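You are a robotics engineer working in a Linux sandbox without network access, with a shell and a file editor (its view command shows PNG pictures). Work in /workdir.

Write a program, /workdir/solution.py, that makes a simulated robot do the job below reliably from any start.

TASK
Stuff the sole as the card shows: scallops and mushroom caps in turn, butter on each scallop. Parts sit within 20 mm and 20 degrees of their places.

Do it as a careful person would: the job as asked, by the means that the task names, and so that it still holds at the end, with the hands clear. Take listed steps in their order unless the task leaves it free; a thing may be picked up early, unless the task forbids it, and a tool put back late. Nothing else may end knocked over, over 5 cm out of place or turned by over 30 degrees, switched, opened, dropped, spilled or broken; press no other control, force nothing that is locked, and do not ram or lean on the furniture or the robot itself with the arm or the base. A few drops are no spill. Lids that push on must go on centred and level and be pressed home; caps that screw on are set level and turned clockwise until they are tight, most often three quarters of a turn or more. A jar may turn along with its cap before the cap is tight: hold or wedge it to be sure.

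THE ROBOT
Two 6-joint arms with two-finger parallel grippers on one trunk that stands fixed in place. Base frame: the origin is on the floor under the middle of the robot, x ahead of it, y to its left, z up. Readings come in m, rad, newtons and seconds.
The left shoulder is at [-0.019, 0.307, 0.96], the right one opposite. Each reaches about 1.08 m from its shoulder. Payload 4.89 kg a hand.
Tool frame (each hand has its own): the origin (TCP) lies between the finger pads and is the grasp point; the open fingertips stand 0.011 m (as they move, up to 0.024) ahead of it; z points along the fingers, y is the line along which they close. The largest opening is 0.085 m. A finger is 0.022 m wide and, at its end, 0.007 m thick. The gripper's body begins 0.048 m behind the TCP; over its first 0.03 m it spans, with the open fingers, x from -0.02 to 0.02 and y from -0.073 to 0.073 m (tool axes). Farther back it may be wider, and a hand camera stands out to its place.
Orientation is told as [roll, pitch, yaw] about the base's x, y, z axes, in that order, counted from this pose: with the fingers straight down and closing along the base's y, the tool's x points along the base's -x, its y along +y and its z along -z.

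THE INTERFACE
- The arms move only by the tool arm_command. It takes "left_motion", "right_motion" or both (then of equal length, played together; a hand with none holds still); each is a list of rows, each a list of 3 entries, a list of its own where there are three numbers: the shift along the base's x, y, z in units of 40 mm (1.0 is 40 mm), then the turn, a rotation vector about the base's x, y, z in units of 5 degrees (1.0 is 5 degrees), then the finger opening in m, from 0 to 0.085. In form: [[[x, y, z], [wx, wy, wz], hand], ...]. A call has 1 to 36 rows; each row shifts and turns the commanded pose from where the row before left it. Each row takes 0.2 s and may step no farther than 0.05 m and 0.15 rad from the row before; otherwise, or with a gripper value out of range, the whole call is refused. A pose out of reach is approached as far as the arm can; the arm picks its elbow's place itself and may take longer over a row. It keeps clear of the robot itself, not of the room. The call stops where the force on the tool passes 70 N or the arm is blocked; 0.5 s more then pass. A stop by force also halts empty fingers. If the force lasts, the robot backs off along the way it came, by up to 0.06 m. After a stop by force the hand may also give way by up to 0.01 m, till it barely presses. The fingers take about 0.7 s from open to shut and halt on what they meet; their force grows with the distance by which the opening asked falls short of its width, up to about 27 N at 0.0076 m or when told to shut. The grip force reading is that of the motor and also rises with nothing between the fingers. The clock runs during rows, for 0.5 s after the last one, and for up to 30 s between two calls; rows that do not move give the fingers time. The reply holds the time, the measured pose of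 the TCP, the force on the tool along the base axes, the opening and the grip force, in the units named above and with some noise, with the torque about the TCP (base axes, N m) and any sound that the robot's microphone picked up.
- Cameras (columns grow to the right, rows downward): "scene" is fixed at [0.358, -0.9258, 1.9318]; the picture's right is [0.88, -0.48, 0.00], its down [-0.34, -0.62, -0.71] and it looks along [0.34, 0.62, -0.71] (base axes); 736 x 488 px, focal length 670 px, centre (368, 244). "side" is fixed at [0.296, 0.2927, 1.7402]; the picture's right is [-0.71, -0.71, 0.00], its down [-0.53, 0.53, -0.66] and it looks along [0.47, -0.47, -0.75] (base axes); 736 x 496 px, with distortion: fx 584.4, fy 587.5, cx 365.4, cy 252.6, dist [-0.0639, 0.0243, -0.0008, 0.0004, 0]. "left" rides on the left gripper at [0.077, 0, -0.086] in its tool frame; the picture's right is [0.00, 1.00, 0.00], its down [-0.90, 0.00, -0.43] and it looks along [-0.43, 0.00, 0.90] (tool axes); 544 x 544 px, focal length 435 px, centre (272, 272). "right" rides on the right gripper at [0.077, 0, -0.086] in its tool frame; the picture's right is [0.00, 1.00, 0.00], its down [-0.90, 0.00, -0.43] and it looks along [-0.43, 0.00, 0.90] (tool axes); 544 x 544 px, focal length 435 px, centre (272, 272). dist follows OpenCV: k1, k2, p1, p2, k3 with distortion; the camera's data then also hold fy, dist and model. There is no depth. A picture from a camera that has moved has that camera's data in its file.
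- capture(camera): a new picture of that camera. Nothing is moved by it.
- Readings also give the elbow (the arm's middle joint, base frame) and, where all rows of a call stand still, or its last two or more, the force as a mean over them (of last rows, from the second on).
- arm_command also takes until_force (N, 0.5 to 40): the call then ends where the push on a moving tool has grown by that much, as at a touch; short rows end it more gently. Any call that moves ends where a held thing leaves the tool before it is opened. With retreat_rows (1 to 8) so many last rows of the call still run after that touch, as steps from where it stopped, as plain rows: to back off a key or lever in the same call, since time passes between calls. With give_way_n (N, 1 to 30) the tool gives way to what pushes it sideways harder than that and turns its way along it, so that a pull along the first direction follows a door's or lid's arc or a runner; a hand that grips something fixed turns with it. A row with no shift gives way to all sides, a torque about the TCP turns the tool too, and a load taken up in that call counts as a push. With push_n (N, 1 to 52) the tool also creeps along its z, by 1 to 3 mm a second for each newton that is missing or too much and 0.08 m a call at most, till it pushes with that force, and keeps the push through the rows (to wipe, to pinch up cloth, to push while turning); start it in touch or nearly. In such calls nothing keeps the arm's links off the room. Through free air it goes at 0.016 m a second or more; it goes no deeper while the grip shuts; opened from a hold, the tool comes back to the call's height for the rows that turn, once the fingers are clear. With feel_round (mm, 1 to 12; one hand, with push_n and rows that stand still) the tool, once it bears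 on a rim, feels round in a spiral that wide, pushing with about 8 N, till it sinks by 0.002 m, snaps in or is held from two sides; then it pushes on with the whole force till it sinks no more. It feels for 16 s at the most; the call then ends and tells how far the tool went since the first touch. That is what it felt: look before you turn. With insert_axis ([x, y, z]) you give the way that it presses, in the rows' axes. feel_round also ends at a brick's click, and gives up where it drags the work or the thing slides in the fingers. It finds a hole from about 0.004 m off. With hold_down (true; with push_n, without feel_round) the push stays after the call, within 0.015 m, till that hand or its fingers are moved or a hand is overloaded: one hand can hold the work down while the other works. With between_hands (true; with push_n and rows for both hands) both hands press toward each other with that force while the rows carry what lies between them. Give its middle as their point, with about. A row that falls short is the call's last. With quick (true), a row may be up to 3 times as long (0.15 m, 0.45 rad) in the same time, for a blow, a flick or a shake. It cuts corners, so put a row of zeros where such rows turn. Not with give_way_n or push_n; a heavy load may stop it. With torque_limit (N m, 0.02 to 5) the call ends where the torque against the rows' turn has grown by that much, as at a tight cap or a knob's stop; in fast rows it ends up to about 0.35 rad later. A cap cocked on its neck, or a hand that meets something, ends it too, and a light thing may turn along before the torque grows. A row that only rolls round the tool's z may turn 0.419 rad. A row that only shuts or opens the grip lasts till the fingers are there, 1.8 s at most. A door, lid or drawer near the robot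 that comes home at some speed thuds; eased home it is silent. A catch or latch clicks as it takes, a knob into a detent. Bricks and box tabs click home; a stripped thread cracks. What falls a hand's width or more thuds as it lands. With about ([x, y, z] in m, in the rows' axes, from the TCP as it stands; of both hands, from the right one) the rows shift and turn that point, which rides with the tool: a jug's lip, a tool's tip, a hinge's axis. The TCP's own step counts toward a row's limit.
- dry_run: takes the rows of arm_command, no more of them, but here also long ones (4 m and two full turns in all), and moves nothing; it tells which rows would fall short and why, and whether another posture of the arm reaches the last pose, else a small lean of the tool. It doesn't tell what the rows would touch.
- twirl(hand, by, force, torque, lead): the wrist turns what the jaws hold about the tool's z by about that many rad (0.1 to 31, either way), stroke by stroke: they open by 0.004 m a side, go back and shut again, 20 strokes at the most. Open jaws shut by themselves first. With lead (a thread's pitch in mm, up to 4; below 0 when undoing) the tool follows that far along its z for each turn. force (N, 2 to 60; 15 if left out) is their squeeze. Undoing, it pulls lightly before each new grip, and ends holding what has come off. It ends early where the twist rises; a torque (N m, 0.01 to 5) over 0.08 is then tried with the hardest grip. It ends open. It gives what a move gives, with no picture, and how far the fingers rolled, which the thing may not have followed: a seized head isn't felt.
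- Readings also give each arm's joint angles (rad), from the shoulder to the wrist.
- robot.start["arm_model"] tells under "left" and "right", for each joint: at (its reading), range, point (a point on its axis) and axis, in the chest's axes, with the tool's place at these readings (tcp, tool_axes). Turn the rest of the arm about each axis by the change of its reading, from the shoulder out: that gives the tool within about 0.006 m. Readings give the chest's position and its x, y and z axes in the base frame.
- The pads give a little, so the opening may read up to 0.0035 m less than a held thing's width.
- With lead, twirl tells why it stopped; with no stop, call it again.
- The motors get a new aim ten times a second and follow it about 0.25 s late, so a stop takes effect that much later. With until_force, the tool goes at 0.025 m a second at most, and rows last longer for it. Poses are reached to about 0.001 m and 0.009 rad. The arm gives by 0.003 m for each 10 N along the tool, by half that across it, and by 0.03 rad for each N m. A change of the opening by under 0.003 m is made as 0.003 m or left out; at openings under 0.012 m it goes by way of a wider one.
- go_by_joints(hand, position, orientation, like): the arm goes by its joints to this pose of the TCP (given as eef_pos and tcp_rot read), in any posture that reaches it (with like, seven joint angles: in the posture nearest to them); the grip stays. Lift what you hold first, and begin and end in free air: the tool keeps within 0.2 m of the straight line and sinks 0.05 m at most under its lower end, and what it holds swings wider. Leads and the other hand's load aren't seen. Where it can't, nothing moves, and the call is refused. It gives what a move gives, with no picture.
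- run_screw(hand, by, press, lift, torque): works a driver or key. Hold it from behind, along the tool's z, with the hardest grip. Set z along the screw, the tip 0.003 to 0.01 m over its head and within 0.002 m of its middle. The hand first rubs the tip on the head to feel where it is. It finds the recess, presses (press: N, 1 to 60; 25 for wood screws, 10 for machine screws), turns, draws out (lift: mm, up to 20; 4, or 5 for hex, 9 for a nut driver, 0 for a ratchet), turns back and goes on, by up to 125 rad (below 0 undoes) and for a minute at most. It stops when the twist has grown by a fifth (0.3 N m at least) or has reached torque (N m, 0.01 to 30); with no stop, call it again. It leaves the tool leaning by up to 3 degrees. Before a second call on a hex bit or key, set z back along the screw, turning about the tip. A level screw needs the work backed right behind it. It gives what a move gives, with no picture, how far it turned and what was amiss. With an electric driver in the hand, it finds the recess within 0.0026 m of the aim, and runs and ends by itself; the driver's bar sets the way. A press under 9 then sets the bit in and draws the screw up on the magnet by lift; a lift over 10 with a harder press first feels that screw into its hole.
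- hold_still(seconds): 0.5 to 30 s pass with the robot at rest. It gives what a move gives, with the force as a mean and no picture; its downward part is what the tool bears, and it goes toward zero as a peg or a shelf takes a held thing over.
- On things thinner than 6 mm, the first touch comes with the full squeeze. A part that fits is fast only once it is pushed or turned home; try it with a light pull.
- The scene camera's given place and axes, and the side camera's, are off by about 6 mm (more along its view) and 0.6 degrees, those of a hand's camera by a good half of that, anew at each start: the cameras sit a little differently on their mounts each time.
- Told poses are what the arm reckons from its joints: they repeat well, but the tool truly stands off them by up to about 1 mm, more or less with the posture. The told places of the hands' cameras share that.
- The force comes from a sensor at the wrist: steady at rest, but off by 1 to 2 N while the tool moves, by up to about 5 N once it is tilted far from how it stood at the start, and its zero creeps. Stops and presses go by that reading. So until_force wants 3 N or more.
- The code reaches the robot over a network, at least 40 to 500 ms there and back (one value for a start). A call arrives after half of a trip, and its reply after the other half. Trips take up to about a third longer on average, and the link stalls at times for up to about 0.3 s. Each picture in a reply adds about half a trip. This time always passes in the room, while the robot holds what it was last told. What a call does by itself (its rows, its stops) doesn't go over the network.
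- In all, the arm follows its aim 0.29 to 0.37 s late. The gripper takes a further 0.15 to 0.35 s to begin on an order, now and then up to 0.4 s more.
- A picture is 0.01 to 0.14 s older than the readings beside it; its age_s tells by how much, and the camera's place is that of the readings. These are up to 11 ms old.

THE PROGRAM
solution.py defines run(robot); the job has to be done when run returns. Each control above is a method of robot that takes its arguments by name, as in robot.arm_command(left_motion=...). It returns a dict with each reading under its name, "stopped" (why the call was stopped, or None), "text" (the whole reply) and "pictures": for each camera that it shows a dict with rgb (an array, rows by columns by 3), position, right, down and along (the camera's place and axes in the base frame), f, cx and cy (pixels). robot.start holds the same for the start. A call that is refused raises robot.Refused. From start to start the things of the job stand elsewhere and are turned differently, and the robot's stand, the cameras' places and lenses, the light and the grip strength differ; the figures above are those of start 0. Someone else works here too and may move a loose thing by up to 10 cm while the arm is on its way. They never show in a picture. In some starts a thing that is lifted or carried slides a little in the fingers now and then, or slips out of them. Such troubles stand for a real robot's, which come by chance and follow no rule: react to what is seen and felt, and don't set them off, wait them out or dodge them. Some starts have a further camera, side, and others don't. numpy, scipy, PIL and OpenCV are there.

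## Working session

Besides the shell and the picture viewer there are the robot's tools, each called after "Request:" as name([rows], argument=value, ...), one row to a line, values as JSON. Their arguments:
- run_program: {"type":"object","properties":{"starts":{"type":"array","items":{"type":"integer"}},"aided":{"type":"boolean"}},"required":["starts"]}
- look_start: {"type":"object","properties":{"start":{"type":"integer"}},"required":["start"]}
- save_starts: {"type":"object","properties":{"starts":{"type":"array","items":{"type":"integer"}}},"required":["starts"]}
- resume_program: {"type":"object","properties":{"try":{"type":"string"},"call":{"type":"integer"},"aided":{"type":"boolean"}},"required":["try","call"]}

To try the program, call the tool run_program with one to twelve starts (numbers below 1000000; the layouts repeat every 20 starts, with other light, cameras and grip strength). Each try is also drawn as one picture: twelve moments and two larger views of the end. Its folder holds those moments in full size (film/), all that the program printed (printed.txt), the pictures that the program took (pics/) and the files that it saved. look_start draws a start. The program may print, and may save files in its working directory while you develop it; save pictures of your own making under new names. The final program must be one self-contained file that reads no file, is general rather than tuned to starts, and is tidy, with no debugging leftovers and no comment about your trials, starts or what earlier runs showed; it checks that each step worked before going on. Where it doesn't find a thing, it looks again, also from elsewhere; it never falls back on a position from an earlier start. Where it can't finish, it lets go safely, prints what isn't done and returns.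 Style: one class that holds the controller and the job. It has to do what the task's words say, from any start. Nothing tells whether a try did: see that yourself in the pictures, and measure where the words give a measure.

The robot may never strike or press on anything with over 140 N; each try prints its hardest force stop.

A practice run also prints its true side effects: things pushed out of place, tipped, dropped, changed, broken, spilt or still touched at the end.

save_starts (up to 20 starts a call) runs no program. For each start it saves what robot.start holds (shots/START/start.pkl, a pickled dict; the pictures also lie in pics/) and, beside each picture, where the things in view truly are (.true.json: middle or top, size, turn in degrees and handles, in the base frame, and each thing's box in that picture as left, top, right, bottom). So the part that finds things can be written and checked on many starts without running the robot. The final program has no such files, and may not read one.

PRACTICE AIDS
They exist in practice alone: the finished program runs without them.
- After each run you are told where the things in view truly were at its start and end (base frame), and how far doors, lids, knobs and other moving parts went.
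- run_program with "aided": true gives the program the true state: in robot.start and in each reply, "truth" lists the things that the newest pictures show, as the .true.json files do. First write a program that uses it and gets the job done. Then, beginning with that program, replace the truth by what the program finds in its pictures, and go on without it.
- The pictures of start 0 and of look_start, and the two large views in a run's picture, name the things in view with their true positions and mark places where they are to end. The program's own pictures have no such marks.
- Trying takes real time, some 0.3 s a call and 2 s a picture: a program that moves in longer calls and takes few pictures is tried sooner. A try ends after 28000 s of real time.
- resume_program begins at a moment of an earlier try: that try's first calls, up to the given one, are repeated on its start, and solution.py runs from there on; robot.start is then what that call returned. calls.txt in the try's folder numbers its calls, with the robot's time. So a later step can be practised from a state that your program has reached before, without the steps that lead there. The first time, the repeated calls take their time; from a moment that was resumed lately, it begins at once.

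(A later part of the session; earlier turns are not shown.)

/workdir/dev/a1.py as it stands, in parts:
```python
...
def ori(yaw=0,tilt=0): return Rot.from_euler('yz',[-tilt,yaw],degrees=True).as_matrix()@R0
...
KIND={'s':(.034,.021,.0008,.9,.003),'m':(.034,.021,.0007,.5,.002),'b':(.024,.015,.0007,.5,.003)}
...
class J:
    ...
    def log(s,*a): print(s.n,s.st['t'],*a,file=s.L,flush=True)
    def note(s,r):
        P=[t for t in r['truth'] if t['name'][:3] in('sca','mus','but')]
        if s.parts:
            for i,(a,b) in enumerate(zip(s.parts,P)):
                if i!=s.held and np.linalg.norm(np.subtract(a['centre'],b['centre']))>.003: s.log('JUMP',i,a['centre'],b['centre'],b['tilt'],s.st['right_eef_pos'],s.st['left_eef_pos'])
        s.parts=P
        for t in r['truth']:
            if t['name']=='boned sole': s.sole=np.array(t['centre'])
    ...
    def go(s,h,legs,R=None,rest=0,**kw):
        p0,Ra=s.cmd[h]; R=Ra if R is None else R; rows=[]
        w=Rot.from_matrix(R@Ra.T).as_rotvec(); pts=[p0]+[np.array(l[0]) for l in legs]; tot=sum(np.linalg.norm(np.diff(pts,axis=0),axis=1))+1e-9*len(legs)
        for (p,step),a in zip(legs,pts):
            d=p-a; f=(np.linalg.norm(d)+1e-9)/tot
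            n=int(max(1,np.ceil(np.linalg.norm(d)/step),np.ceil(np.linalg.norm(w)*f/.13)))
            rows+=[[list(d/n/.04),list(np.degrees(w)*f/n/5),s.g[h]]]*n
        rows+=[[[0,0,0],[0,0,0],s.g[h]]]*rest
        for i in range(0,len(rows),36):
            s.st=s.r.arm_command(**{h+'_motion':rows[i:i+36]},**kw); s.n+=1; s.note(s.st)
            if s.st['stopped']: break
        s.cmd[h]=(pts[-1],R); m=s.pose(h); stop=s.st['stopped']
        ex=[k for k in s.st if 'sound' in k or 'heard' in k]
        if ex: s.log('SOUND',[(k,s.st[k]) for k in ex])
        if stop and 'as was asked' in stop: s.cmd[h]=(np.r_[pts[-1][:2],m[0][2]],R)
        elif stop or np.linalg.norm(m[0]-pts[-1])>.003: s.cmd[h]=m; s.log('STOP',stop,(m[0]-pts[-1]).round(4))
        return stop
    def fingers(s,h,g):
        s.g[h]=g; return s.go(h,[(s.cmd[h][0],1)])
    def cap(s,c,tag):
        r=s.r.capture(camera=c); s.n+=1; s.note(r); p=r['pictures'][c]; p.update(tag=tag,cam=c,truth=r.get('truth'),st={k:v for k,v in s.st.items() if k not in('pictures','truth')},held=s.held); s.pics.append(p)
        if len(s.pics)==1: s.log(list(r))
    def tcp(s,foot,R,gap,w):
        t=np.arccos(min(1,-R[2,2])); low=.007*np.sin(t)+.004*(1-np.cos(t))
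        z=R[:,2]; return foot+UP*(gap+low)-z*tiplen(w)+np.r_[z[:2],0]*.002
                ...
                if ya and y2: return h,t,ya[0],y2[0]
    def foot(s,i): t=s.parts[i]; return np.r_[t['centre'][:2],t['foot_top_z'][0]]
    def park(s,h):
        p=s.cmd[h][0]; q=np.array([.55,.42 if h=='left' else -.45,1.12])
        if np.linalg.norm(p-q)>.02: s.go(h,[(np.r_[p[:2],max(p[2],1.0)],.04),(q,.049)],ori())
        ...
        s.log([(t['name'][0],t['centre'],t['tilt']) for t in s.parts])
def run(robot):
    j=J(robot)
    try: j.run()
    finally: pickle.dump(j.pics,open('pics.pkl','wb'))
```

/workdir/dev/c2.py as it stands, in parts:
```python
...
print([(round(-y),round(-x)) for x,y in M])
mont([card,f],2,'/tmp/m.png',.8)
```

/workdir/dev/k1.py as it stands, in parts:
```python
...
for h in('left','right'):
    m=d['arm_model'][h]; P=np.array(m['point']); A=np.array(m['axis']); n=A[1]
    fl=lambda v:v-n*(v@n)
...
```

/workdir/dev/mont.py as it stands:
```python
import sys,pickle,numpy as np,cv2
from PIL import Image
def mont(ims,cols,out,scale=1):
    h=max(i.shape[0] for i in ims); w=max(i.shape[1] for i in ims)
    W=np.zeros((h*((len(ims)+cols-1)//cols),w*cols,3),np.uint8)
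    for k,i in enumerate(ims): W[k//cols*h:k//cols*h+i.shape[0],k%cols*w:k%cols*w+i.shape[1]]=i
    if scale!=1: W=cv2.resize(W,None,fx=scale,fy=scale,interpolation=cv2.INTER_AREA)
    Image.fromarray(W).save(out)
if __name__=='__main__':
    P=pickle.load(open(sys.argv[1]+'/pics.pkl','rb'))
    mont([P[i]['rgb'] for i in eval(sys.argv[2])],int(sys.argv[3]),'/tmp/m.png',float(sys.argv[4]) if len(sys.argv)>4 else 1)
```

```bash
cd /workdir/dev; cat > p1.py <<'EOF'
import pickle,glob,itertools,numpy as np,cv2
from scipy.spatial.transform import Rotation as Rot
from mont import mont
R0=np.diag([-1.,1,-1]); UP=np.array([0,0,1.])
def sample(img,px):
    f=px.reshape(-1,2).astype(np.float32)-.5; n=len(f); f=np.resize(f,((n+1023)//1024,1024,2))
    return cv2.remap(img,f,None,cv2.INTER_LINEAR,borderMode=cv2.BORDER_REPLICATE).reshape(-1,*img.shape[2:])[:n].reshape(px.shape[:-1]+img.shape[2:])
def climb(score,q,steps,rounds=5,n=2):
    g=np.array(list(itertools.product(range(-n,n+1),repeat=len(steps))))@np.array(steps)
    for k in range(rounds):
        c=q+g*.5**k; s=score(c); q=c[s.argmax()]
    return q,s.max()
def pose(p):
    st=p['st'];h=p['cam']; return np.array(st[h+'_eef_pos']),Rot.from_euler('xyz',st[h+'_tcp_rot']).as_matrix()@R0
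def px(p,c): return c[...,:2]/c[...,2:]*p['f']+[p['cx'],p['cy']]
def calib(p,tip=.011):
    o=p['st'][p['cam']+'_opening']/2; t,R=pose(p); A=np.array([p['right'],p['down'],p['along']])
    E=[((-.006,o,tip),(.006,o,tip),10),((-.011,o,-.02),(-.011,o,tip-.006),14),((.0103,o+.001,tip-.0016),(.0103,o+.0055,tip-.0016),10)]
    P=[];N=[]
    for s in(1,-1):
        for a,b,n in E:
            c=(np.linspace(a,b,n)*[1,s,1]@R.T+t-p['position'])@A.T; u=px(p,c); d=u[-1]-u[0]; d/=np.linalg.norm(d); P.append(c); N+=[s*np.array([d[1],-d[0]])]*n
    P=np.concatenate(P);N=np.array(N); L=np.log(cv2.GaussianBlur(p['rgb'].astype(np.float32).mean(-1),(0,0),1.2)+8)
    def moved(q):
        c=P-q[:,None,:3]; return c+q[:,None,3:]*np.cross([0,0,1.],c)
    def score(q,w):
        u=px(p,moved(q)); return np.tanh((sample(L,u+w*N)-sample(L,u-w*N))/(.6 if w>2 else 2)).mean(-1)
    q,s=climb(lambda q:score(q,5),np.zeros(4),np.diag([.0015,.0015,.002,0])[:3],1,8)
    q,s=climb(lambda q:score(q,3),q,np.diag([.001,.001,.002,.008]),2)
    L=np.exp(L)/100
    q,_=climb(lambda q:score(q,1),q,np.diag([.0003,.0003,.0006,.003]),4)
    return q,s,px(p,moved(q[None]))[0]
def fix(p,q):
    A=np.array([p['right'],p['down'],p['along']]); p['eye']=p['position']+q[:3]@A; p['axes']=Rot.from_rotvec([0,0,q[3]]).as_matrix()@A
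def load(d,quiet=True):
    P=[p for p in pickle.load(open(d+'/pics.pkl','rb')) if p['cam'] in('left','right')]; C={}
    for p in P:
        if p['cam'] not in C: C[p['cam']]=calib(p)[0]
        fix(p,C[p['cam']])
    return P
def proj(p,X): return px(p,(np.array(X)-p['eye'])@p['axes'].T)
if __name__=='__main__':
    np.set_printoptions(precision=2,suppress=True,linewidth=200)
    for d in sorted(glob.glob('../runs/00[78]_*')):
        P=load(d); print(d[8:],*[(p['cam'][0]+str((calib(p)[0]*1000).round(1))+'%.2f'%calib(p)[1]) for p in P if p['tag'] in('over','sole')])
        for cam in('right','left'):
            S={}
            for p in P:
                if p['cam']!=cam: continue
                T=[t for t in p['truth'] if t['name'][:3] in('sca','mus','but')]; g=np.log(cv2.GaussianBlur(p['rgb'].astype(np.float32),(0,0),1.2)+4); F=np.dstack([g.mean(-1),g[...,0]-g[...,1],g[...,1]-g[...,2]])
                if p['tag']=='over':
                    m=(F[...,0]>4.8)&(p['rgb'].max(-1)<250)&(abs(F[...,1])<.2)&(abs(F[...,2])<.25); S['w']=[np.median(F[m],0)]
                if p['tag'][:4] in('hove','plac'):
                    t=T[int(p['tag'][-1])]; X=np.array(t['centre'])+np.random.uniform(-.007,.007,(80,3)); S.setdefault(t['name'][0],[]).append(np.median(sample(F,proj(p,X)),0))
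            print('   ',cam[0],*[k+str(np.min(v,0))+str(np.max(v,0)) if k!='w' else str(v[0][1:]) for k,v in S.items()])
EOF
python3 p1.py | sed 's/  */ /g; s/ 0\./ ./g'
```

```text
007_start1 r[-1.1 -1.7 5. 4.2]0.84 l[ . -2. -2.2 -1.2]0.85 l[ .4 -2. -2.5 2.6]0.88
 r [-0. .01] b[4.86 .07 .54][4.89 .07 .56]
 l [-0.01 .01] s[4.89 .09 .1 ][5.07 .1 .12] m[4.27 .28 .23][4.31 .31 .25] b[4.78 .06 .5 ][4.96 .08 .57]
007_start14 r[ .5 -1.6 2. 1.9]0.95 l[ .7 -4. 10.5 -4.2]0.85 l[ .6 -4.1 10. -4. ]0.88
 r [-0.01 -0. ] m[4.18 .29 .22][4.51 .31 .23] s[4.91 .09 .09][5.15 .1 .11] b[4.81 .05 .51][5.01 .08 .54]
 l [-0.02 -0. ] s[4.9 .06 .07][5.21 .09 .12] m[4.17 .28 .21][4.49 .3 .23] b[4.8 .05 .51][5.09 .07 .54]
007_start15 r[-0.8 -2.1 -1.3 1. ]0.96 l[ 1.2 1.1 5.2 -2.8]0.84 l[ 1.2 1.6 5. -1. ]0.89
 r [-0. .02] s[4.89 .08 .1 ][5.25 .12 .15] m[4.16 .3 .25][4.35 .32 .28] b[4.79 .08 .53][5.04 .09 .6 ]
 l [0.06 .06] m[4.2 .35 .29][4.28 .36 .3 ] s[4.98 .14 .15][5.1 .14 .16] b[4.76 .11 .57][4.95 .13 .6 ]
007_start6 r[-1.5 .1 6.6 2.5]0.93 l[3.8 1.3 2.6 6.2]0.83 l[4.2 .6 2. 4.4]0.87
 r [-0.01 -0. ] s[4.89 .11 .12][5.31 .14 .15] m[4.22 .32 .25][4.62 .34 .26] b[4.86 .09 .53][5.1 .1 .57]
 l [0.09 .07]
008_start107 r[-1.3 3.1 4.4 -5.8]0.94 l[ 3.1 -2.5 7.6 .6]0.88 l[ 3.2 -2.3 7. 1.5]0.86
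 r [0. .03] b[4.64 .08 .56][4.98 .1 .62]
 l [-0.01 .03] s[4.77 .1 .14][5.05 .13 .17] m[4.18 .3 .26][4.27 .32 .29] b[4.56 .08 .58][4.83 .08 .6 ]
008_start128 r[-0.6 -0. 2.4 -4. ]0.92 l[ 1.3 -0.4 -0.5 2.6]0.94 l[ 1. -0. -1.4 2.5]0.90
 r [0. .] b[4.77 .06 .51][4.83 .07 .52]
 l [-0.01 -0.01] s[4.84 .1 .1 ][5.04 .14 .13] m[4.22 .31 .22][4.27 .33 .24] b[4.77 .08 .46][4.87 .09 .55]
008_start149 r[-1.2 -1.3 -2.6 .6]0.85 l[-0.7 -1.3 -4.5 -0.1]0.85 l[-1. -1.3 -4.6 3.9]0.87
 r [0.01 .03] s[4.91 .13 .13][5.25 .16 .17] m[4.05 .34 .29][4.48 .37 .3 ] b[4.83 .12 .58][5.01 .12 .6 ]
 l [0.08 .08]
008_start170 r[-3.6 .2 -0.3 2.3]0.91 l[ 4.4 1.3 -1.2 7.2]0.91 l[ 4.5 1.4 -1.4 8. ]0.88
 r [-0. .01] s[4.78 .1 .11][5.18 .13 .15] m[4.13 .3 .24][4.4 .34 .28] b[4.74 .08 .55][4.96 .11 .59]
 l [0.01 .04]
008_start22 r[3.2 . 6.4 9.6]0.81 l[ .4 2.2 -3.4 -10.5]0.89 l[ .4 1.3 -3.4 -9.4]0.88
 r [-0.05 -0.05] s[4.87 .05 .03][5.22 .08 .08] m[4.09 .26 .17][4.6 .29 .19] b[4.82 .04 .46][5.11 .05 .5 ]
 l [0.07 .06]
008_start43 r[ 1.3 1.5 -2.4 1.1]0.96 l[ .8 .5 -0.3 -0.2]0.85 l[ .9 .1 -0.4 .1]0.83
 r [-0. -0.03] b[4.96 .05 .44][5.26 .09 .5 ]
 l [-0.02 . ] s[4.95 .06 .05][5.2 .09 .1 ] m[4.27 .28 .2 ][4.49 .3 .22]
008_start64 r[ 1.8 2.6 -6.3 .1]0.96 l[-1.6 -3.2 4.4 4. ]0.89 l[-1.8 -2.6 5. 4.2]0.84
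 r [0.03 .03] b[4.67 .11 .53][5.05 .12 .62]
 l [-0.02 .02] s[4.96 .1 .14][5.19 .11 .17] m[4.16 .31 .25][4.46 .32 .29] b[4.9 .08 .56][5.04 .08 .58]
008_start85 r[-1.2 2.4 -5.9 1.5]0.96 l[-2.3 3.3 1.8 .5]0.88 l[-1.7 3.1 1.4 2. ]0.85
 r [-0. .02] s[4.92 .12 .15][5.07 .14 .18] m[4.14 .34 .29][4.24 .36 .3 ] b[4.82 .1 .57][5.02 .11 .61]
 l [0.05 .07] s[4.79 .16 .18][5.17 .19 .23] m[4.12 .38 .33][4.38 .4 .35] b[4.59 .14 .6 ][4.99 .15 .66]
```

```bash
cd /workdir/dev; cat > p2.py <<'EOF'
from p1 import *
PROF={'s':[(13,-10.5),(15.8,-9.2),(16.9,-6.5),(16.9,6.5),(15.8,9.2),(13,10.5)],
'm':[(12,-10.5),(15.5,-7),(16.9,-2.5),(16,2),(13,6.3),(8,9.3),(0,10.5)],'b':[(11.9,-7.5),(11.9,7.5)]}
HUE={'s':((.115,.11),(.04,.045)),'m':((.32,.245),(.06,.06)),'b':((.07,.54),(.09,.13))}
def feats(p,white=0,s=1.2):
    g=np.log(cv2.GaussianBlur(p['rgb'].astype(np.float32),(0,0),s)+4)
    return (np.dstack([g.mean(-1),g[...,0]-g[...,1],g[...,1]-g[...,2]])-white).astype(np.float32)
def whiteof(p):
    F=feats(p)[::2,::2]; h=F[(F[...,0]>4.9)&(p['rgb'][::2,::2].max(-1)<245)][:,1:]; w=np.zeros(2)
    for r in(.2,.12,.08,.05,.05): w=np.median(h[np.linalg.norm(h-w,axis=1)<r],0)
    return np.r_[0,w]
def like(F,k): return np.exp(-.5*(((F[...,1:]-HUE[k][0])/HUE[k][1])**2).sum(-1))
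A=np.linspace(0,2*np.pi,48,endpoint=False); RING=np.c_[np.cos(A),np.sin(A)]
def rim(p,k,c,axis=UP):
    R=Rot.align_vectors([axis],[UP])[0].as_matrix()
    V=np.concatenate([np.c_[RING*r,np.full(48,h)] for r,h in PROF[k]])@R.T/1000
    u=proj(p,c+V); i=cv2.convexHull(u.astype(np.float32),returnPoints=False)[:,0]; i=np.r_[i,i[0]]
    s=np.r_[0,np.cumsum(np.linalg.norm(np.diff(u[i],axis=0),axis=1))]
    V=np.array([np.interp(np.arange(64)/64*s[-1],s,x) for x in V[i].T]).T
    u=proj(p,c+V); t=np.roll(u,-1,0)-np.roll(u,1,0); t/=np.linalg.norm(t,axis=1)[:,None]
    return V,np.c_[t[:,1],-t[:,0]]
WT=np.array([1,3,2.5],np.float32)
def fit(p,k,c,spread=.012,axis=UP):
    F=p['F']; ray=c-p['eye']; dist=np.linalg.norm(ray); ray/=dist; mm=p['f']/dist/1000
    def edge(q,w,soft):
        u=proj(p,q[:,None]+V); T=N[:,::-1]*[1,-1]
        d=lambda n:np.linalg.norm((sample(F,u+w*n)-sample(F,u-w*n))*WT,axis=-1)
        return np.tanh(np.maximum(d(N)-d(T),0)/soft).mean(-1)
    def colour(q):
        return like(sample(F,proj(p,q[:,None]+np.r_[V[::4]*.8,V[::8]*.4])),k).mean(-1)
    def around(q):
        return like(sample(F,proj(p,q[:,None]+V[::4]*1.2)),k).mean(-1)
    V,N=rim(p,k,c,axis); e=np.eye(3)
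    c,_=climb(lambda q:edge(q,max(2,1.5*mm),.15)+colour(q)-.5*around(q),c,e[:2]*.0015,1,int(spread/.0015))
    V,N=rim(p,k,c,axis)
    c,_=climb(lambda q:edge(q,max(1.5,.7*mm),.3),c,[e[0]*.0007,e[1]*.0007,ray*dist*.03],2)
    V,N=rim(p,k,c,axis)
    c,_=climb(lambda q:edge(q,1,.4),c,[e[0]*.0003,e[1]*.0003,ray*dist*.01],3)
    return c,edge(c[None],2,.1)[0],colour(c[None])[0],proj(p,c+V)
def prep(d):
    P=load(d); W={}
    for p in P:
        if p['cam'] not in W: W[p['cam']]=whiteof(p)
        p['F']=feats(p,W[p['cam']]); p['T']=[t for t in p['truth'] if t['name'][:3] in('sca','mus','but')]
        yield p
        del p['F']
if __name__=='__main__':
    np.set_printoptions(precision=2,suppress=True,linewidth=200); S={}; bad=[]
    for d in sorted(glob.glob('../runs/00[78]_*')):
        for p in prep(d):
            tag=p['tag'].rstrip('01234567')
            I=[int(p['tag'][-1])] if tag!=p['tag'] else range(8) if (tag,p['cam'])==('over','right') else [1,3,5,6,7] if tag=='final' else []
            for i in I:
                t=p['T'][i]; k=t['name'][0]; X=np.array(t['centre']); X[2]=np.mean(t['foot_top_z']); u=proj(p,X)
                if u.min()<20 or u.max()>524: continue
                c,e,col,o=fit(p,k,X+np.random.uniform(-1,1,3)*[.006,.006,.004])
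                ray=c-p['eye']; flat=p['eye']+ray*(X[2]-p['eye'][2])/ray[2]
                S.setdefault((tag,k),[]).append(np.r_[(flat-X)[:2]*1000,(c-X)[2]*1000,e,col])
                if np.linalg.norm(flat-X)>.004 or e<.45 or col<.35:
                    im=p['rgb'].copy(); [cv2.circle(im,tuple(int(x) for x in q),0,(0,255,0)) for q in o]; im=cv2.getRectSubPix(im,(170,170),tuple(u)); cv2.putText(im,'%s %s %.2f %.2f'%(d[17:],p['tag'],e,col),(2,12),0,.4,(255,0,255)); bad.append(im)
    for k,v in sorted(S.items()): v=np.array(v); print(k,len(v),'mean',v.mean(0),'sd',v.std(0)[:3],'min',v.min(0)[3:])
    print(len(bad)); mont(bad[:32],8,'/tmp/m.png')
EOF
time python3 p2.py
```

```text
('carry', 'b') 45 mean [-0.45  0.24 -1.81  0.92  0.62] sd [0.76 0.68 0.91] min [0.86 0.33]
('carry', 'm') 29 mean [-1.13  0.79  1.04  0.94  0.51] sd [0.59 0.84 1.14] min [0.84 0.38]
('carry', 's') 43 mean [ 0.95 -1.21  0.23  0.82  0.52] sd [4.33 3.67 2.6 ] min [0.45 0.24]
('final', 'b') 34 mean [-0.08  0.31 -7.3   1.    0.87] sd [0.94 0.99 4.18] min [1.  0.7]
('final', 'm') 24 mean [-0.59  0.63 -2.34  0.95  0.62] sd [0.87 1.13 2.63] min [0.77 0.49]
('hover', 'b') 53 mean [ 0.02 -0.08  2.58  1.    0.86] sd [0.59 0.61 1.14] min [1.  0.7]
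('hover', 'm') 29 mean [-0.94  0.08  5.18  0.99  0.61] sd [0.64 0.69 0.73] min [0.92 0.44]
('hover', 's') 44 mean [-0.54  0.07  4.29  1.    0.69] sd [0.7  0.62 1.05] min [1.   0.48]
('lost', 's') 1 mean [-1.33 -0.13  1.98  1.    0.69] sd [0. 0. 0.] min [1.   0.69]
('near', 'b') 53 mean [-0.25 -0.06  1.1   1.    0.75] sd [0.64 0.57 0.92] min [1.   0.56]
('near', 'm') 29 mean [-1.15 -0.02  3.89  0.99  0.63] sd [0.71 0.71 0.62] min [0.89 0.33]
('near', 's') 44 mean [-0.75  0.03  2.5   1.    0.58] sd [0.7  0.55 0.8 ] min [0.99 0.25]
('over', 'b') 36 mean [-0.18  0.11 17.08  1.    0.78] sd [1.35 1.55 6.52] min [1.   0.46]
('over', 'm') 24 mean [-0.77  0.25  9.13  1.    0.73] sd [1.15 1.4  6.44] min [1.   0.56]
('over', 's') 36 mean [-0.56  0.19 23.4   1.    0.65] sd [1.24 1.38 4.49] min [1.  0.4]
('placed', 'b') 45 mean [-0.12  0.11 -1.26  1.    0.84] sd [0.59 0.62 1.78] min [1.  0.7]
('placed', 'm') 29 mean [-0.91  0.51  2.89  0.99  0.58] sd [0.5  0.81 1.2 ] min [0.93 0.36]
('placed', 's') 42 mean [-0.53  0.25  1.44  0.95  0.71] sd [0.48 0.78 1.14] min [0.87 0.58]
14
real	0m9.695s
user	0m9.699s
sys	0m0.228s
```

View /tmp/m.png

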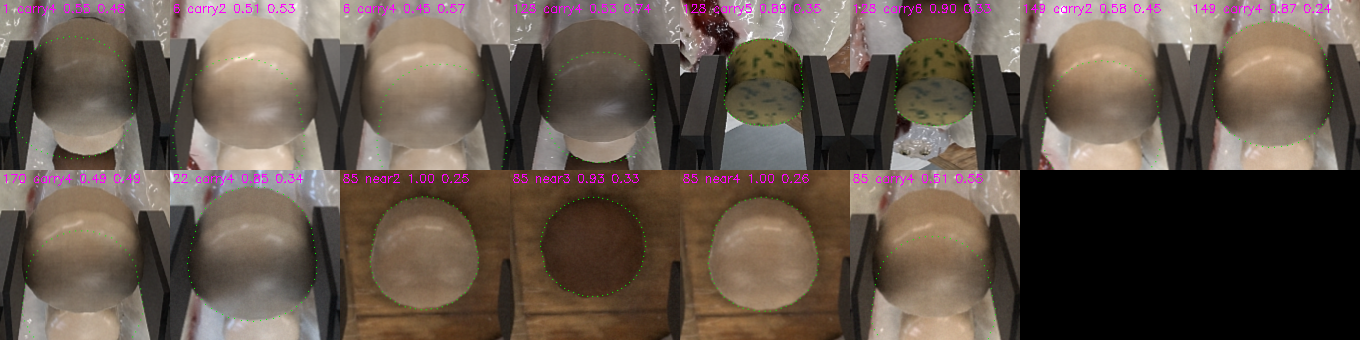

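```bash
cd /workdir/dev; python3 - <<'EOF'
s=open('a1.py').read()
s=s[:s.index('def run(robot)')]
s=s.replace("s.log('STOP',stop,","s.log('STOP',stop or s.st['text'].split('chest axes')[-1][50:],")
s+='''
class K(J):
    def grab(s,i,R,h='right'):
        k=s.parts[i]['name'][0]; w,H,d,fmin,gap=KIND[k]; s.g[h]=w+.012; f=s.foot(i); p=s.cmd[h][0]; q=s.tcp(f,R,.055,w)
        s.go(h,[(np.r_[p[:2],1.],.04),(np.r_[q[:2],1.],.049),(q,.03)],R,rest=1); s.cap(h,'hover%d'%i)
        s.go(h,[(s.tcp(f,R,gap,w),.01)],rest=1); s.cap(h,'down%d'%i); s.held=i
        for dd in np.arange(8)*.0002+d:
            s.fingers(h,w-dd+.0036); s.fingers(h,w-dd); F=s.st[h+'_grasp_force']; s.st=s.r.hold_still(seconds=.5); F=(F+s.st[h+'_grasp_force'])/2
            if F>=fmin: break
        s.go(h,[(s.tcp(f,R,.04,w),.015)]); return f,w
    def over(s):
        s.g['right']=.085
        for y in(-.3,-.1,.05): s.go('right',[([.62,y,1.18],.049)],ori(0,-8),rest=1); s.cap('right','search')
    def run(s):
        h='right'; s.go('right',[([.66,-.3,1.2],.049)],ori(0,-15),rest=1); s.cap('right','over'); s.park('left'); rng=np.random.default_rng(int(s.st['t']*10))
        goal=np.r_[s.foot(2)[:2]+[.06,.42],.912]
        for rnd in range(2):
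            for i in range(8):
                if s.parts[i]['tilt']>25: continue
                f,w=s.grab(i,ori()); a=s.cmd[h][0]; q=s.tcp(goal+[(i//2-1.5)*.07,0,0],ori(),.055,w)
                n=int(np.linalg.norm(q-a)/.033)+2; m=min(n-2,[5,3][i%2] if rnd==0 else [4,4][i%2])
                rows=[[list((q-a)/n/.04),[0,0,0],s.g[h] if j<m else w+.006] for j in range(n)]; s.g[h]=w+.006
                s.st=s.r.arm_command(right_motion=rows); s.note(s.st); s.cmd[h]=s.pose(h); s.held=None
                s.log('drop',s.parts[i]['name'],s.parts[i]['centre'],s.parts[i]['tilt'],s.st['text'].split('chest axes')[-1][55:])
            s.over()
        for n,(i,t0,t1) in enumerate(((0,25,-55),(7,25,-55),(1,45,-70))):
            if s.parts[i]['tilt']>25: continue
            f,w=s.grab(i,ori(0,t0)); c=np.r_[goal[:2]+[-.1+n*.055,-.45+.03*(n-1)],.875+w/2]; R=ori(-90,t1)
            rel=s.pose(h)[1].T@(s.parts[i]['centre']-s.pose(h)[0]); q=c-R@rel
            s.go(h,[(s.cmd[h][0]+UP*.06,.03)]); s.go(h,[(q+UP*.08,.03)],R); s.go(h,[(q+UP*.002,.005)],until_force=3); s.fingers(h,w+.012); s.go(h,[(q+UP*.1,.02)])
            s.log('tip',s.parts[i]['name'],s.parts[i]['centre'],s.parts[i]['tilt']); s.held=None
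            s.go(h,[(s.tcp(s.foot(i),ori(),.055,w),.03)],ori(),rest=1); s.cap(h,'tipped%d'%i)
        s.over()
def run(robot):
    j=K(robot)
    try: j.run()
    finally: pickle.dump(j.pics,open('pics.pkl','wb'))
'''
open('a2.py','w').write(s)
EOF
cp a2.py ../solution.py
```

```text
(no output)
```

Request:
run_program(starts=[36,33], aided=true)

```text
start 36: the program ran to its end; ended at 330 s after 174 calls; force stops 0; side effects: none; picture: runs/009_start36/film.png
truly, at the start (base frame, m): scallop middle [0.608, -0.369, 0.884], turned -90.0 degrees; mushroom cap middle [0.608, -0.431, 0.884], turned -90.0 degrees; scallop middle [0.656, -0.369, 0.884], turned -90.0 degrees; mushroom cap middle [0.656, -0.431, 0.884], turned -90.0 degrees; scallop middle [0.704, -0.369, 0.884], turned -90.0 degrees; butter round middle [0.704, -0.431, 0.881], turned -90.0 degrees; butter round middle [0.752, -0.369, 0.881], turned -90.0 degrees; butter round middle [0.752, -0.431, 0.881], turned -90.0 degrees; stuffing tray middle [0.68, -0.4, 0.874], turned -90.0 degrees; oven dish middle [0.77, -0.6, 0.895], turned 0.0 degrees; wrapping drawer middle [0.741, -0.62, 0.73], slid to 0.0 (shut 0.0, open 0.38)
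truly, at the end (base frame, m): scallop middle [0.619, -0.434, 0.891], turned -180.0 degrees; mushroom cap middle [0.608, -0.323, 0.886], turned -94.0 degrees; scallop middle [0.672, -0.08, 0.912], turned -89.0 degrees; mushroom cap middle [0.674, -0.114, 0.886], turned -95.0 degrees; scallop middle [0.744, -0.11, 0.885], turned 52.0 degrees; butter round middle [0.7, -0.225, 0.884], turned 91.0 degrees; butter round middle [0.791, -0.101, 0.884], turned -57.0 degrees; butter round middle [0.77, -0.278, 0.877], turned 90.0 degrees; boned sole middle [0.738, 0.028, 0.91]; wooden chopping board middle [0.764, 0.159, 0.886], turned -87.0 degrees; steel fish tray middle [0.795, 0.6, 0.881], turned 0.0 degrees; white kitchen towel middle [0.766, -0.182, 0.874], its own corners [[0.619, -0.247, 0.876], [0.618, -0.122, 0.873], [0.628, -0.12, 0.88], [0.626, -0.241, 0.877]], 18% lying open
truly, parts that move: wrapping drawer slides from 0 (shut) to 380 (open) mm: 0 at the start, 0 to 0 on the way, 0 at the end; cloth drawer slides from 0 (shut) to 380 (open) mm: 0 at the start, 0 to 0 on the way, 0 at the end

start 33: the program ran to its end; ended at 375 s after 227 calls; force stops 0; side effects: none; picture: runs/009_start33/film.png
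truly, at the start (base frame, m): scallop middle [0.608, -0.319, 0.884], turned -90.0 degrees; mushroom cap middle [0.608, -0.381, 0.884], turned -90.0 degrees; scallop middle [0.656, -0.319, 0.884], turned -90.0 degrees; mushroom cap middle [0.656, -0.381, 0.884], turned -90.0 degrees; scallop middle [0.704, -0.319, 0.884], turned -90.0 degrees; butter round middle [0.704, -0.381, 0.881], turned -90.0 degrees; butter round middle [0.752, -0.319, 0.881], turned -90.0 degrees; butter round middle [0.752, -0.381, 0.881], turned -90.0 degrees; stuffing tray middle [0.68, -0.35, 0.874], turned -90.0 degrees; boned sole middle [0.738, 0.078, 0.91]; oven dish middle [0.77, -0.55, 0.895], turned 0.0 degrees; wooden chopping board middle [0.764, 0.209, 0.886], turned -87.0 degrees
truly, at the end (base frame, m): scallop middle [0.616, -0.377, 0.891], turned -177.0 degrees; mushroom cap middle [0.615, -0.277, 0.88], turned -79.0 degrees; scallop middle [0.674, -0.018, 0.912], turned -89.0 degrees; mushroom cap middle [0.668, -0.122, 0.886], turned -90.0 degrees; scallop middle [0.743, 0.003, 0.928], turned -87.0 degrees; butter round middle [0.712, -0.249, 0.877], turned 90.0 degrees; butter round middle [0.781, -0.053, 0.884], turned 26.0 degrees; butter round middle [0.742, -0.418, 0.881], turned -85.0 degrees; boned sole middle [0.738, 0.078, 0.91]; wooden chopping board middle [0.764, 0.209, 0.886], turned -87.0 degrees; white kitchen towel middle [0.767, -0.13, 0.874], its own corners [[0.619, -0.191, 0.876], [0.62, -0.067, 0.873], [0.63, -0.065, 0.88], [0.627, -0.186, 0.877]], 18% lying open; steel fish tray middle [0.795, 0.65, 0.881], turned 0.0 degrees
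truly, parts that move: wrapping drawer slides from 0 (shut) to 380 (open) mm: 0 at the start, 0 to 0 on the way, 0 at the end; cloth drawer slides from 0 (shut) to 380 (open) mm: 0 at the start, 0 to 0 on the way, 0 at the end
```

```bash
cd /workdir; cat runs/009_*/log.txt | grep -v JUMP | cut -c1-170; python3 - <<'EOF'
import sys,pickle; sys.path.insert(0,'dev')
from mont import mont
I=[]
for s in(36,33):
    P=pickle.load(open(f'runs/009_start{s}/pics.pkl','rb'))
    S=[p['rgb'] for p in P if p['tag']=='search']; I+=[S[1],S[4],[p['rgb'] for p in P if p['tag'][:3]=='tip'][-1]]
mont(I,3,'/tmp/m.png',.9)
EOF
```

```text
2 1.7 ['stopped', 'text', 'taken', 'truth', 'pictures']
10 18.4 drop scallop [0.609, -0.131, 0.883] 9 .0001, 1.0]]
17 34.7 drop mushroom cap [0.609, -0.274, 0.886] 29 
26 54.7 drop scallop [0.666, -0.149, 0.886] 0 .0001, 1.0]]
33 69.7 drop mushroom cap [0.664, -0.257, 0.88] 0 1.0]]
42 88.8 drop scallop [0.725, -0.129, 0.886] 0 001, -0.0001, 1.0]]
49 103.9 drop butter round [0.712, -0.249, 0.877] 180 , 0.0, 1.0]]
56 118.7 drop butter round [0.781, -0.144, 0.883] 0 1.0]]
57 120.2 STOP 0]] [0.0575 0.426  0.0383]
64 136.3 STOP 02, 0.0001, 1.0]] [ 0.0012 -0.0023  0.0026]
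66 139.7 STOP 0]] [-0.0007  0.0009 -0.0044]
66 143.7 drop butter round [0.748, -0.403, 0.881] 0 .0001, 1.0]]
79 169.6 drop scallop [0.61, 0.004, 0.912] 0 .0001, 1.0]]
86 182.8 drop scallop [0.674, -0.018, 0.912] 0 , 0.0, 1.0]]
89 188.3 STOP 02, 0.0001, 1.0]] [ 0.0013 -0.0009  0.005 ]
93 193.6 STOP 0.0, 1.0]] [ 0.      0.0006 -0.004 ]
93 196.7 drop mushroom cap [0.668, -0.122, 0.886] 0 1.0]]
100 209.6 drop scallop [0.743, 0.003, 0.928] 9 001, -0.0001, 1.0]]
109 226.9 drop butter round [0.781, -0.053, 0.884] 128 , 0.0, 1.0]]
110 228.4 STOP 0]] [0.0613 0.45   0.0368]
113 239.7 STOP 02, 0.0004, 1.0]] [0.0008 0.0011 0.0041]
115 241.5 STOP 01, 0.0001, 1.0]] [ 0.0001 -0.0031  0.0004]
131 275.7 STOP 0.0, 1.0]] [-0.0011  0.0009 -0.0052]
131 279.8 drop butter round [0.742, -0.43, 0.881] 0 1.0]]
149 310.0 tip scallop [0.618, -0.38, 0.891] 90
154 318.8 STOP 2, -0.0001, 1.0]] [-0.0006 -0.0018  0.0044]
158 326.6 STOP 0]] [-0.0005  0.0032 -0.0044]
163 338.6 tip butter round [0.743, -0.419, 0.881] 0
170 349.3 STOP 0.0, 1.0]] [ 0.0001 -0.0003  0.0034]
172 353.1 STOP 1, -0.0001, 1.0]] [ 0.     -0.0004 -0.0036]
177 364.8 tip mushroom cap [0.615, -0.277, 0.88] 0
2 2.3 ['stopped', 'text', 'taken', 'truth', 'pictures']
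12 28.3 drop scallop [0.607, -0.2, 0.883] 9 .0001, 1.0]]
21 51.2 drop mushroom cap [0.608, -0.323, 0.886] 28 .0001, 1.0]]
28 68.8 drop scallop [0.665, -0.212, 0.887] 2 0001, 0.0001, 1.0]]
37 92.3 drop mushroom cap [0.666, -0.262, 0.883] 10 1.0]]
44 109.8 drop scallop [0.723, -0.203, 0.886] 0 .0001, 1.0]]
53 133.2 drop butter round [0.707, -0.229, 0.889] 143 .0001, 1.0]]
60 150.9 drop butter round [0.779, -0.203, 0.883] 0 1.0]]
67 169.1 drop butter round [0.77, -0.278, 0.877] 180 1.0]]
80 199.2 drop scallop [0.61, -0.078, 0.912] 0 .0001, 1.0]]
89 220.8 drop scallop [0.672, -0.08, 0.912] 0 0001, 0.0001, 1.0]]
94 229.4 STOP 01, 0.0001, 1.0]] [0.0007 0.0005 0.0034]
96 237.9 drop mushroom cap [0.674, -0.114, 0.886] 23 0001, 0.0001, 1.0]]
105 259.3 drop scallop [0.744, -0.11, 0.885] 174 0001, 0.0001, 1.0]]
112 275.4 drop butter round [0.791, -0.101, 0.884] 70 , 0.0, 1.0]]
132 316.4 tip scallop [0.619, -0.434, 0.891] 90
```

View /tmp/m.png

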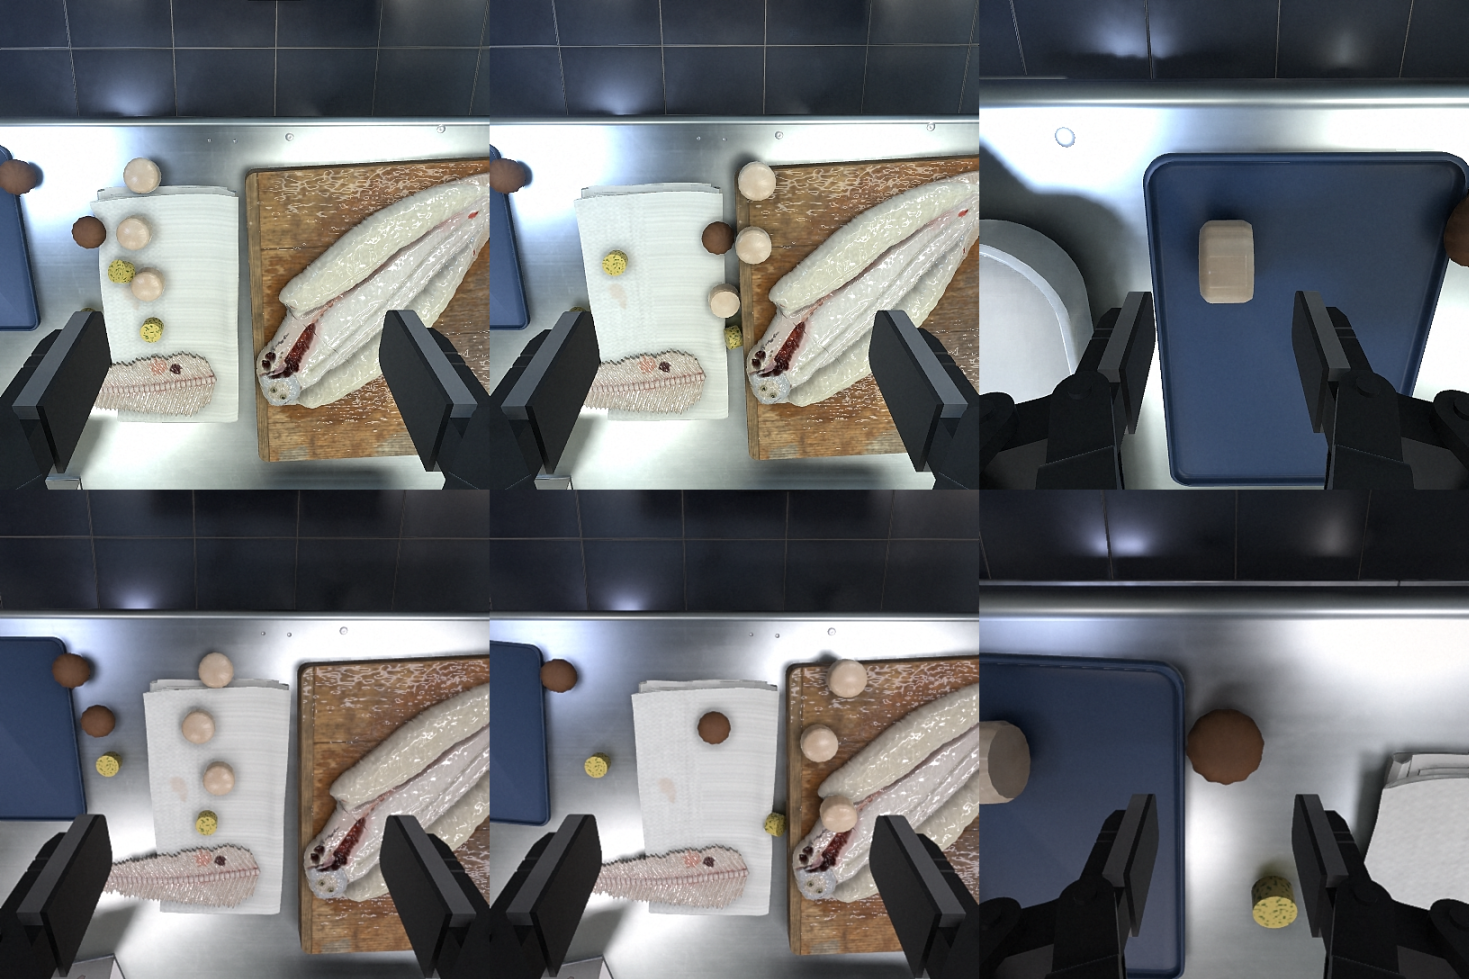

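```bash
cd /workdir/dev; cat > sol.py <<'EOF'
"""Stuffs a boned sole: scallops and mushroom caps in turn, butter on each scallop.

The hand cameras find the sole by the outline drawn on the recipe card, and the
parts by their colours and silhouettes. Heights are felt by a light touch. A part
that no single arm can take to its place changes hands by way of the chopping board.

Lengths are in metres and angles in radians, in the base frame, unless stated
otherwise. A pose is [x, y, z, roll, pitch, yaw].
"""
import itertools
from types import SimpleNamespace as Record

import cv2
import numpy as np
from numpy.linalg import norm
from scipy.spatial.transform import Rotation

UP = np.array([0.0, 0.0, 1.0])
LEVEL = np.eye(3)[:2]
FINGERS_DOWN = np.diag([-1.0, 1.0, -1.0])

# profile: (radius, height over the middle) in mm.  hue: (log R/G, log G/B).
# hue_spread: in any direction, and along the way that warm or cold light shifts it.
# tip_height: fingertips over the part's foot.  hold: grip reading that carries it, N.
SCALLOP = Record(
    name="scallop", count=3, width=0.034, height=0.021, tip_height=0.003, hold=0.9,
    profile=[(13, -10.5), (15.8, -9.2), (17, -6.5), (17, 6.5), (15.8, 9.2), (13, 10.5)],
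    hue=(0.125, 0.125), hue_spread=(0.03, 0.06))
MUSHROOM = Record(
    name="mushroom cap", count=2, width=0.034, height=0.021, tip_height=0.002, hold=0.5,
    profile=[(12, -10.5), (15.5, -7), (17, -2.5), (16, 2), (13, 6.3), (8, 9.3), (0, 10.5)],
    hue=(0.33, 0.26), hue_spread=(0.04, 0.09))
BUTTER = Record(
    name="butter round", count=3, width=0.024, height=0.015, tip_height=0.003, hold=0.5,
    profile=[(12, -7.5), (12, 7.5)],
    hue=(0.07, 0.54), hue_spread=(0.09, 0.09))
FOODS = (SCALLOP, MUSHROOM, BUTTER)

# The card: five places in a row, numbered from the head, and the sole's outline in mm
# with the origin at the middle place and x toward the head.
RECIPE = [(SCALLOP, 1), (MUSHROOM, 2), (SCALLOP, 3), (MUSHROOM, 4), (SCALLOP, 5),
          (BUTTER, 1), (BUTTER, 3), (BUTTER, 5)]
PLACE_PITCH = 0.0386
SOLE_OUTLINE = np.array([
    (186, 0), (186, -17), (174, -34), (161, -50), (150, -57), (137, -60), (124, -56),
    (105, -60), (88, -64), (83, -70), (86, -77), (87, -84), (75, -88), (56, -86),
    (32, -83), (4, -81), (-17, -78), (-43, -72), (-67, -62), (-90, -50), (-110, -38),
    (-126, -26), (-142, -11), (-157, -7), (-164, 3), (-159, 13), (-144, 9), (-129, 11),
    (-116, 29), (-98, 36), (-75, 42), (-35, 50), (-4, 57), (28, 61), (46, 63), (67, 61),
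    (91, 58), (117, 52), (142, 42), (161, 29), (178, 11)]) / 1000
FILLET_ROOM = 0.003     # the row keeps this much off the long fillet, for a finger
POCKET_HEIGHT = 0.010   # the pocket's floor over the board

# The gripper.
WIDE_OPEN = 0.085
CAMERA_PLACE = np.array([0.077, 0.0, -0.086])
CAMERA_VIEW = np.array([-0.431, 0.0, 0.902])
PAD_HALF_WIDTH = 0.011
PAD_THICKNESS = 0.008
PAD_EDGES = [           # (x, y from the pad's face, z) of the open pad's visible edges
    ((-0.006, 0.0, 0.011), (0.006, 0.0, 0.011)),
    ((-0.011, 0.0, -0.020), (-0.011, 0.0, 0.005)),
    ((0.0103, 0.001, 0.0094), (0.0103, 0.0055, 0.0094))]
FINGER_PLAY = 0.008     # opening beyond a part's width while the fingers come down
FINGER_STROKE = 0.0036  # shortest closing stroke that the gripper makes as asked

# Moving: steps are the way gone in one row.
FREE_STEP, CARRY_STEP, WARY_STEP, FEEL_STEP = 0.033, 0.016, 0.0025, 0.0008
TURN_STEP = 0.12
HOVER, LIFT = 0.055, 0.035
TOUCH_FORCE = 3.0
YAWS = np.radians(np.arange(-110, 111, 10))
PITCHES = np.radians([0, -4, -8, -12, -16])
STEEPEST = np.radians(48)

# Searching: the worktop's rough height, and spots that cover what the arms reach of it.
WORKTOP = 0.88
SWEEP = ([(0.76, y) for y in (-0.3, 0.13, -0.1, 0.4, -0.55)]
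         + [(x, y) for x in (0.62, 0.9) for y in (-0.4, -0.15, 0.1, 0.35)])
LYING = [np.array([np.cos(a), np.sin(a), 0.0]) for a in np.radians(np.arange(0, 180, 12))]
TRIES_PER_STEP = 10


class SoleStuffer:
    """The controller and the job."""

    def __init__(self, robot):
        self.robot = robot
        self.readings = robot.start
        self.hands = [self.describe_hand(name) for name in ("right", "left")]
        self.sole = None    # [x, y, z, heading] of the middle place
        self.rests = []     # free spots on the board, the best first
        self.parts = []

    # ------------------------------------------------------------------ the job

    def run(self):
        try:
            self.stuff()
        except (RuntimeError, self.robot.Refused) as trouble:
            print("Cannot go on:", trouble)
        self.withdraw()
        missing = [step for step in RECIPE if not self.occupant(*step)]
        for food, place in missing:
            print(f"Not done: {food.name} at place {place} from the head.")
        if not missing:
            print("The sole is stuffed as the card shows.")

    def stuff(self):
        """Works on the first open step until a look at the whole sole shows none."""
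        self.search()
        if self.sole is None:
            raise RuntimeError("the sole is nowhere to be seen")
        self.inspect()
        tries = [0] * len(RECIPE)
        inspected = False
        while True:
            due = [i for i, step in enumerate(RECIPE) if tries[i] < TRIES_PER_STEP
                   and self.seat(*step) is not None and not self.occupant(*step)]
            if due:
                tries[due[0]] += 1 if self.advance(*RECIPE[due[0]]) else TRIES_PER_STEP // 2
            elif inspected:
                return
            else:
                self.inspect()
            inspected = not due

    def advance(self, food, place):
        """Takes a part to its place or toward it. False if there is none to take."""
        if not self.spares(food):
            self.search()
        seat = self.seat(food, place)
        if seat is None or self.occupant(food, place):
            return True
        plans = [plan for part in self.spares(food) for plan in self.plans(part, seat)]
        if not plans:
            return False
        plan = min(plans, key=lambda plan: plan.cost)
        if self.pick(plan) and self.carry(plan, place):
            self.set_down(plan.hand, plan.spot)
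            self.check_part(plan.hand, plan.part)
        if not any(part is plan.part for part in self.parts):
            print(f"Lost sight of a {food.name}; looking for it.")
            self.search(plan.part.centre)
        return True

    def seat(self, food, place):
        """Where the foot of a step's part belongs; None for butter without a scallop."""
        if food is BUTTER:
            scallop = self.occupant(SCALLOP, place)
            return scallop and scallop.centre + UP * SCALLOP.height / 2
        if self.sole is None:
            return None
        return self.on_sole(self.sole, np.array([[(3 - place) * PLACE_PITCH, -FILLET_ROOM]]))[0]

    def occupant(self, food, place):
        """The part that fulfils a step, if any."""
        seat = self.seat(food, place)
        for part in self.parts:
            if seat is not None and part.food is food and part.axis[2]:
                miss = self.foot(part) - seat
                if norm(miss[:2]) < food.width / 4 and abs(miss[2]) < 0.012:
                    return part
        return None

    def spares(self, food):
        used = [self.occupant(*step) for step in RECIPE]
        return [part for part in self.parts
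                if part.food is food and not any(part is other for other in used)]

    def withdraw(self):
        """Sets down whatever is still held and takes both hands clear."""
        for hand in self.hands:
            try:
                if hand.load:
                    self.feel_down(hand, hand.aim[2] - WORKTOP + 0.02, WARY_STEP)
                    self.let_go(hand)
                self.park(hand)
            except (RuntimeError, self.robot.Refused) as trouble:
                print(f"The {hand.name} hand could not withdraw:", trouble)

    # ----------------------------------------------------------------- planning

    def plans(self, part, seat):
        """Ways to move a part: to its seat, or else to a rest on the board."""
        foot, rest = self.foot(part), self.free_rest(part)
        resting = rest is not None and norm((foot - rest)[:2]) < 0.02
        for hand, pitch in itertools.product(self.hands, PITCHES):
            cost = 30 * norm(foot - seat) + 3 * len(part.bad_yaws) + hand.parked - 8 * pitch
            ways = [(pitch, pitch, seat, 0)] if part.axis[2] else []
            if rest is not None and not resting:
                ways.append((pitch, pitch, rest, 8))
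            if rest is not None and not part.axis[2] and pitch < -0.1:
                ways.append((pitch, STEEPEST, rest, 2))
            for pick_pitch, put_pitch, spot, detour in ways:
                pick = self.best_yaw(hand, part, foot, pick_pitch, self.pick_costs(part))
                put = self.best_yaw(hand, part, spot, put_pitch, self.put_costs(spot, put_pitch))
                if pick and put:
                    yield Record(hand=hand, part=part, spot=spot, final=spot is seat, pick=pick,
                                 put=put, cost=cost + detour + pick.cost + put.cost)

    @staticmethod
    def pick_costs(part):
        """Per yaw: shun grips that failed, and take a lying part across its round."""
        costs = np.abs(YAWS)
        for yaw in part.bad_yaws:
            costs += 12 * np.cos(YAWS - yaw) ** 8
        along = np.abs(part.axis[1] * np.cos(YAWS) - part.axis[0] * np.sin(YAWS))
        return costs + 8 * along + 40 * along * np.sqrt(np.abs(1 - along ** 2))

    def put_costs(self, spot, pitch):
        """Per yaw: close across the sole, and lean a steep hand away from it."""
        if pitch > 0:
            away = np.arctan2(spot[1] - self.sole[1], spot[0] - self.sole[0])
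            return np.where(np.cos(YAWS - away) > 0.4, np.abs(YAWS), np.inf)
        return np.abs(np.sin(YAWS - self.sole[3])) + 0.3 * np.abs(YAWS)

    def best_yaw(self, hand, part, spot, pitch, costs):
        """The cheapest yaw that the arm reaches at a spot, with room for the fingers."""
        costs = costs + self.crowding(part, spot)
        for i in np.argsort(costs):
            pose = self.grip_pose(spot + UP * HOVER, pitch, YAWS[i], part.food.width)
            if np.isfinite(costs[i]) and self.reaches(hand, pose):
                return Record(pitch=pitch, yaw=YAWS[i], cost=costs[i])
        return None

    def crowding(self, part, spot, yaws=YAWS):
        """Per yaw: by how many mm other parts intrude on the fingers' room at a spot."""
        total = np.zeros_like(yaws)
        reach = (part.food.width + FINGER_PLAY) / 2 + PAD_THICKNESS
        for other in self.parts:
            dx, dy, dz = other.centre - spot
            if other is not part and dz > -0.004:
                x = np.abs(dx * np.cos(yaws) + dy * np.sin(yaws)) - PAD_HALF_WIDTH
                y = np.abs(dy * np.cos(yaws) - dx * np.sin(yaws))
                y = np.maximum(y - reach, part.food.width / 2 - y)
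                gap = np.hypot(np.maximum(x, 0), np.maximum(y, 0)) - other.food.width / 2
                total += 1000 * np.maximum(0.005 - gap, 0) * np.where(gap < 0.001, 3, 1)
        return total

    def free_rest(self, part):
        others = [other.centre[:2] for other in self.parts if other is not part]
        return next((spot for spot in self.rests
                     if all(norm(spot[:2] - other) > 0.04 for other in others)), None)

    # ----------------------------------------------------------------- handling

    def pick(self, plan):
        """Grips the plan's part. False if it has to be planned anew."""
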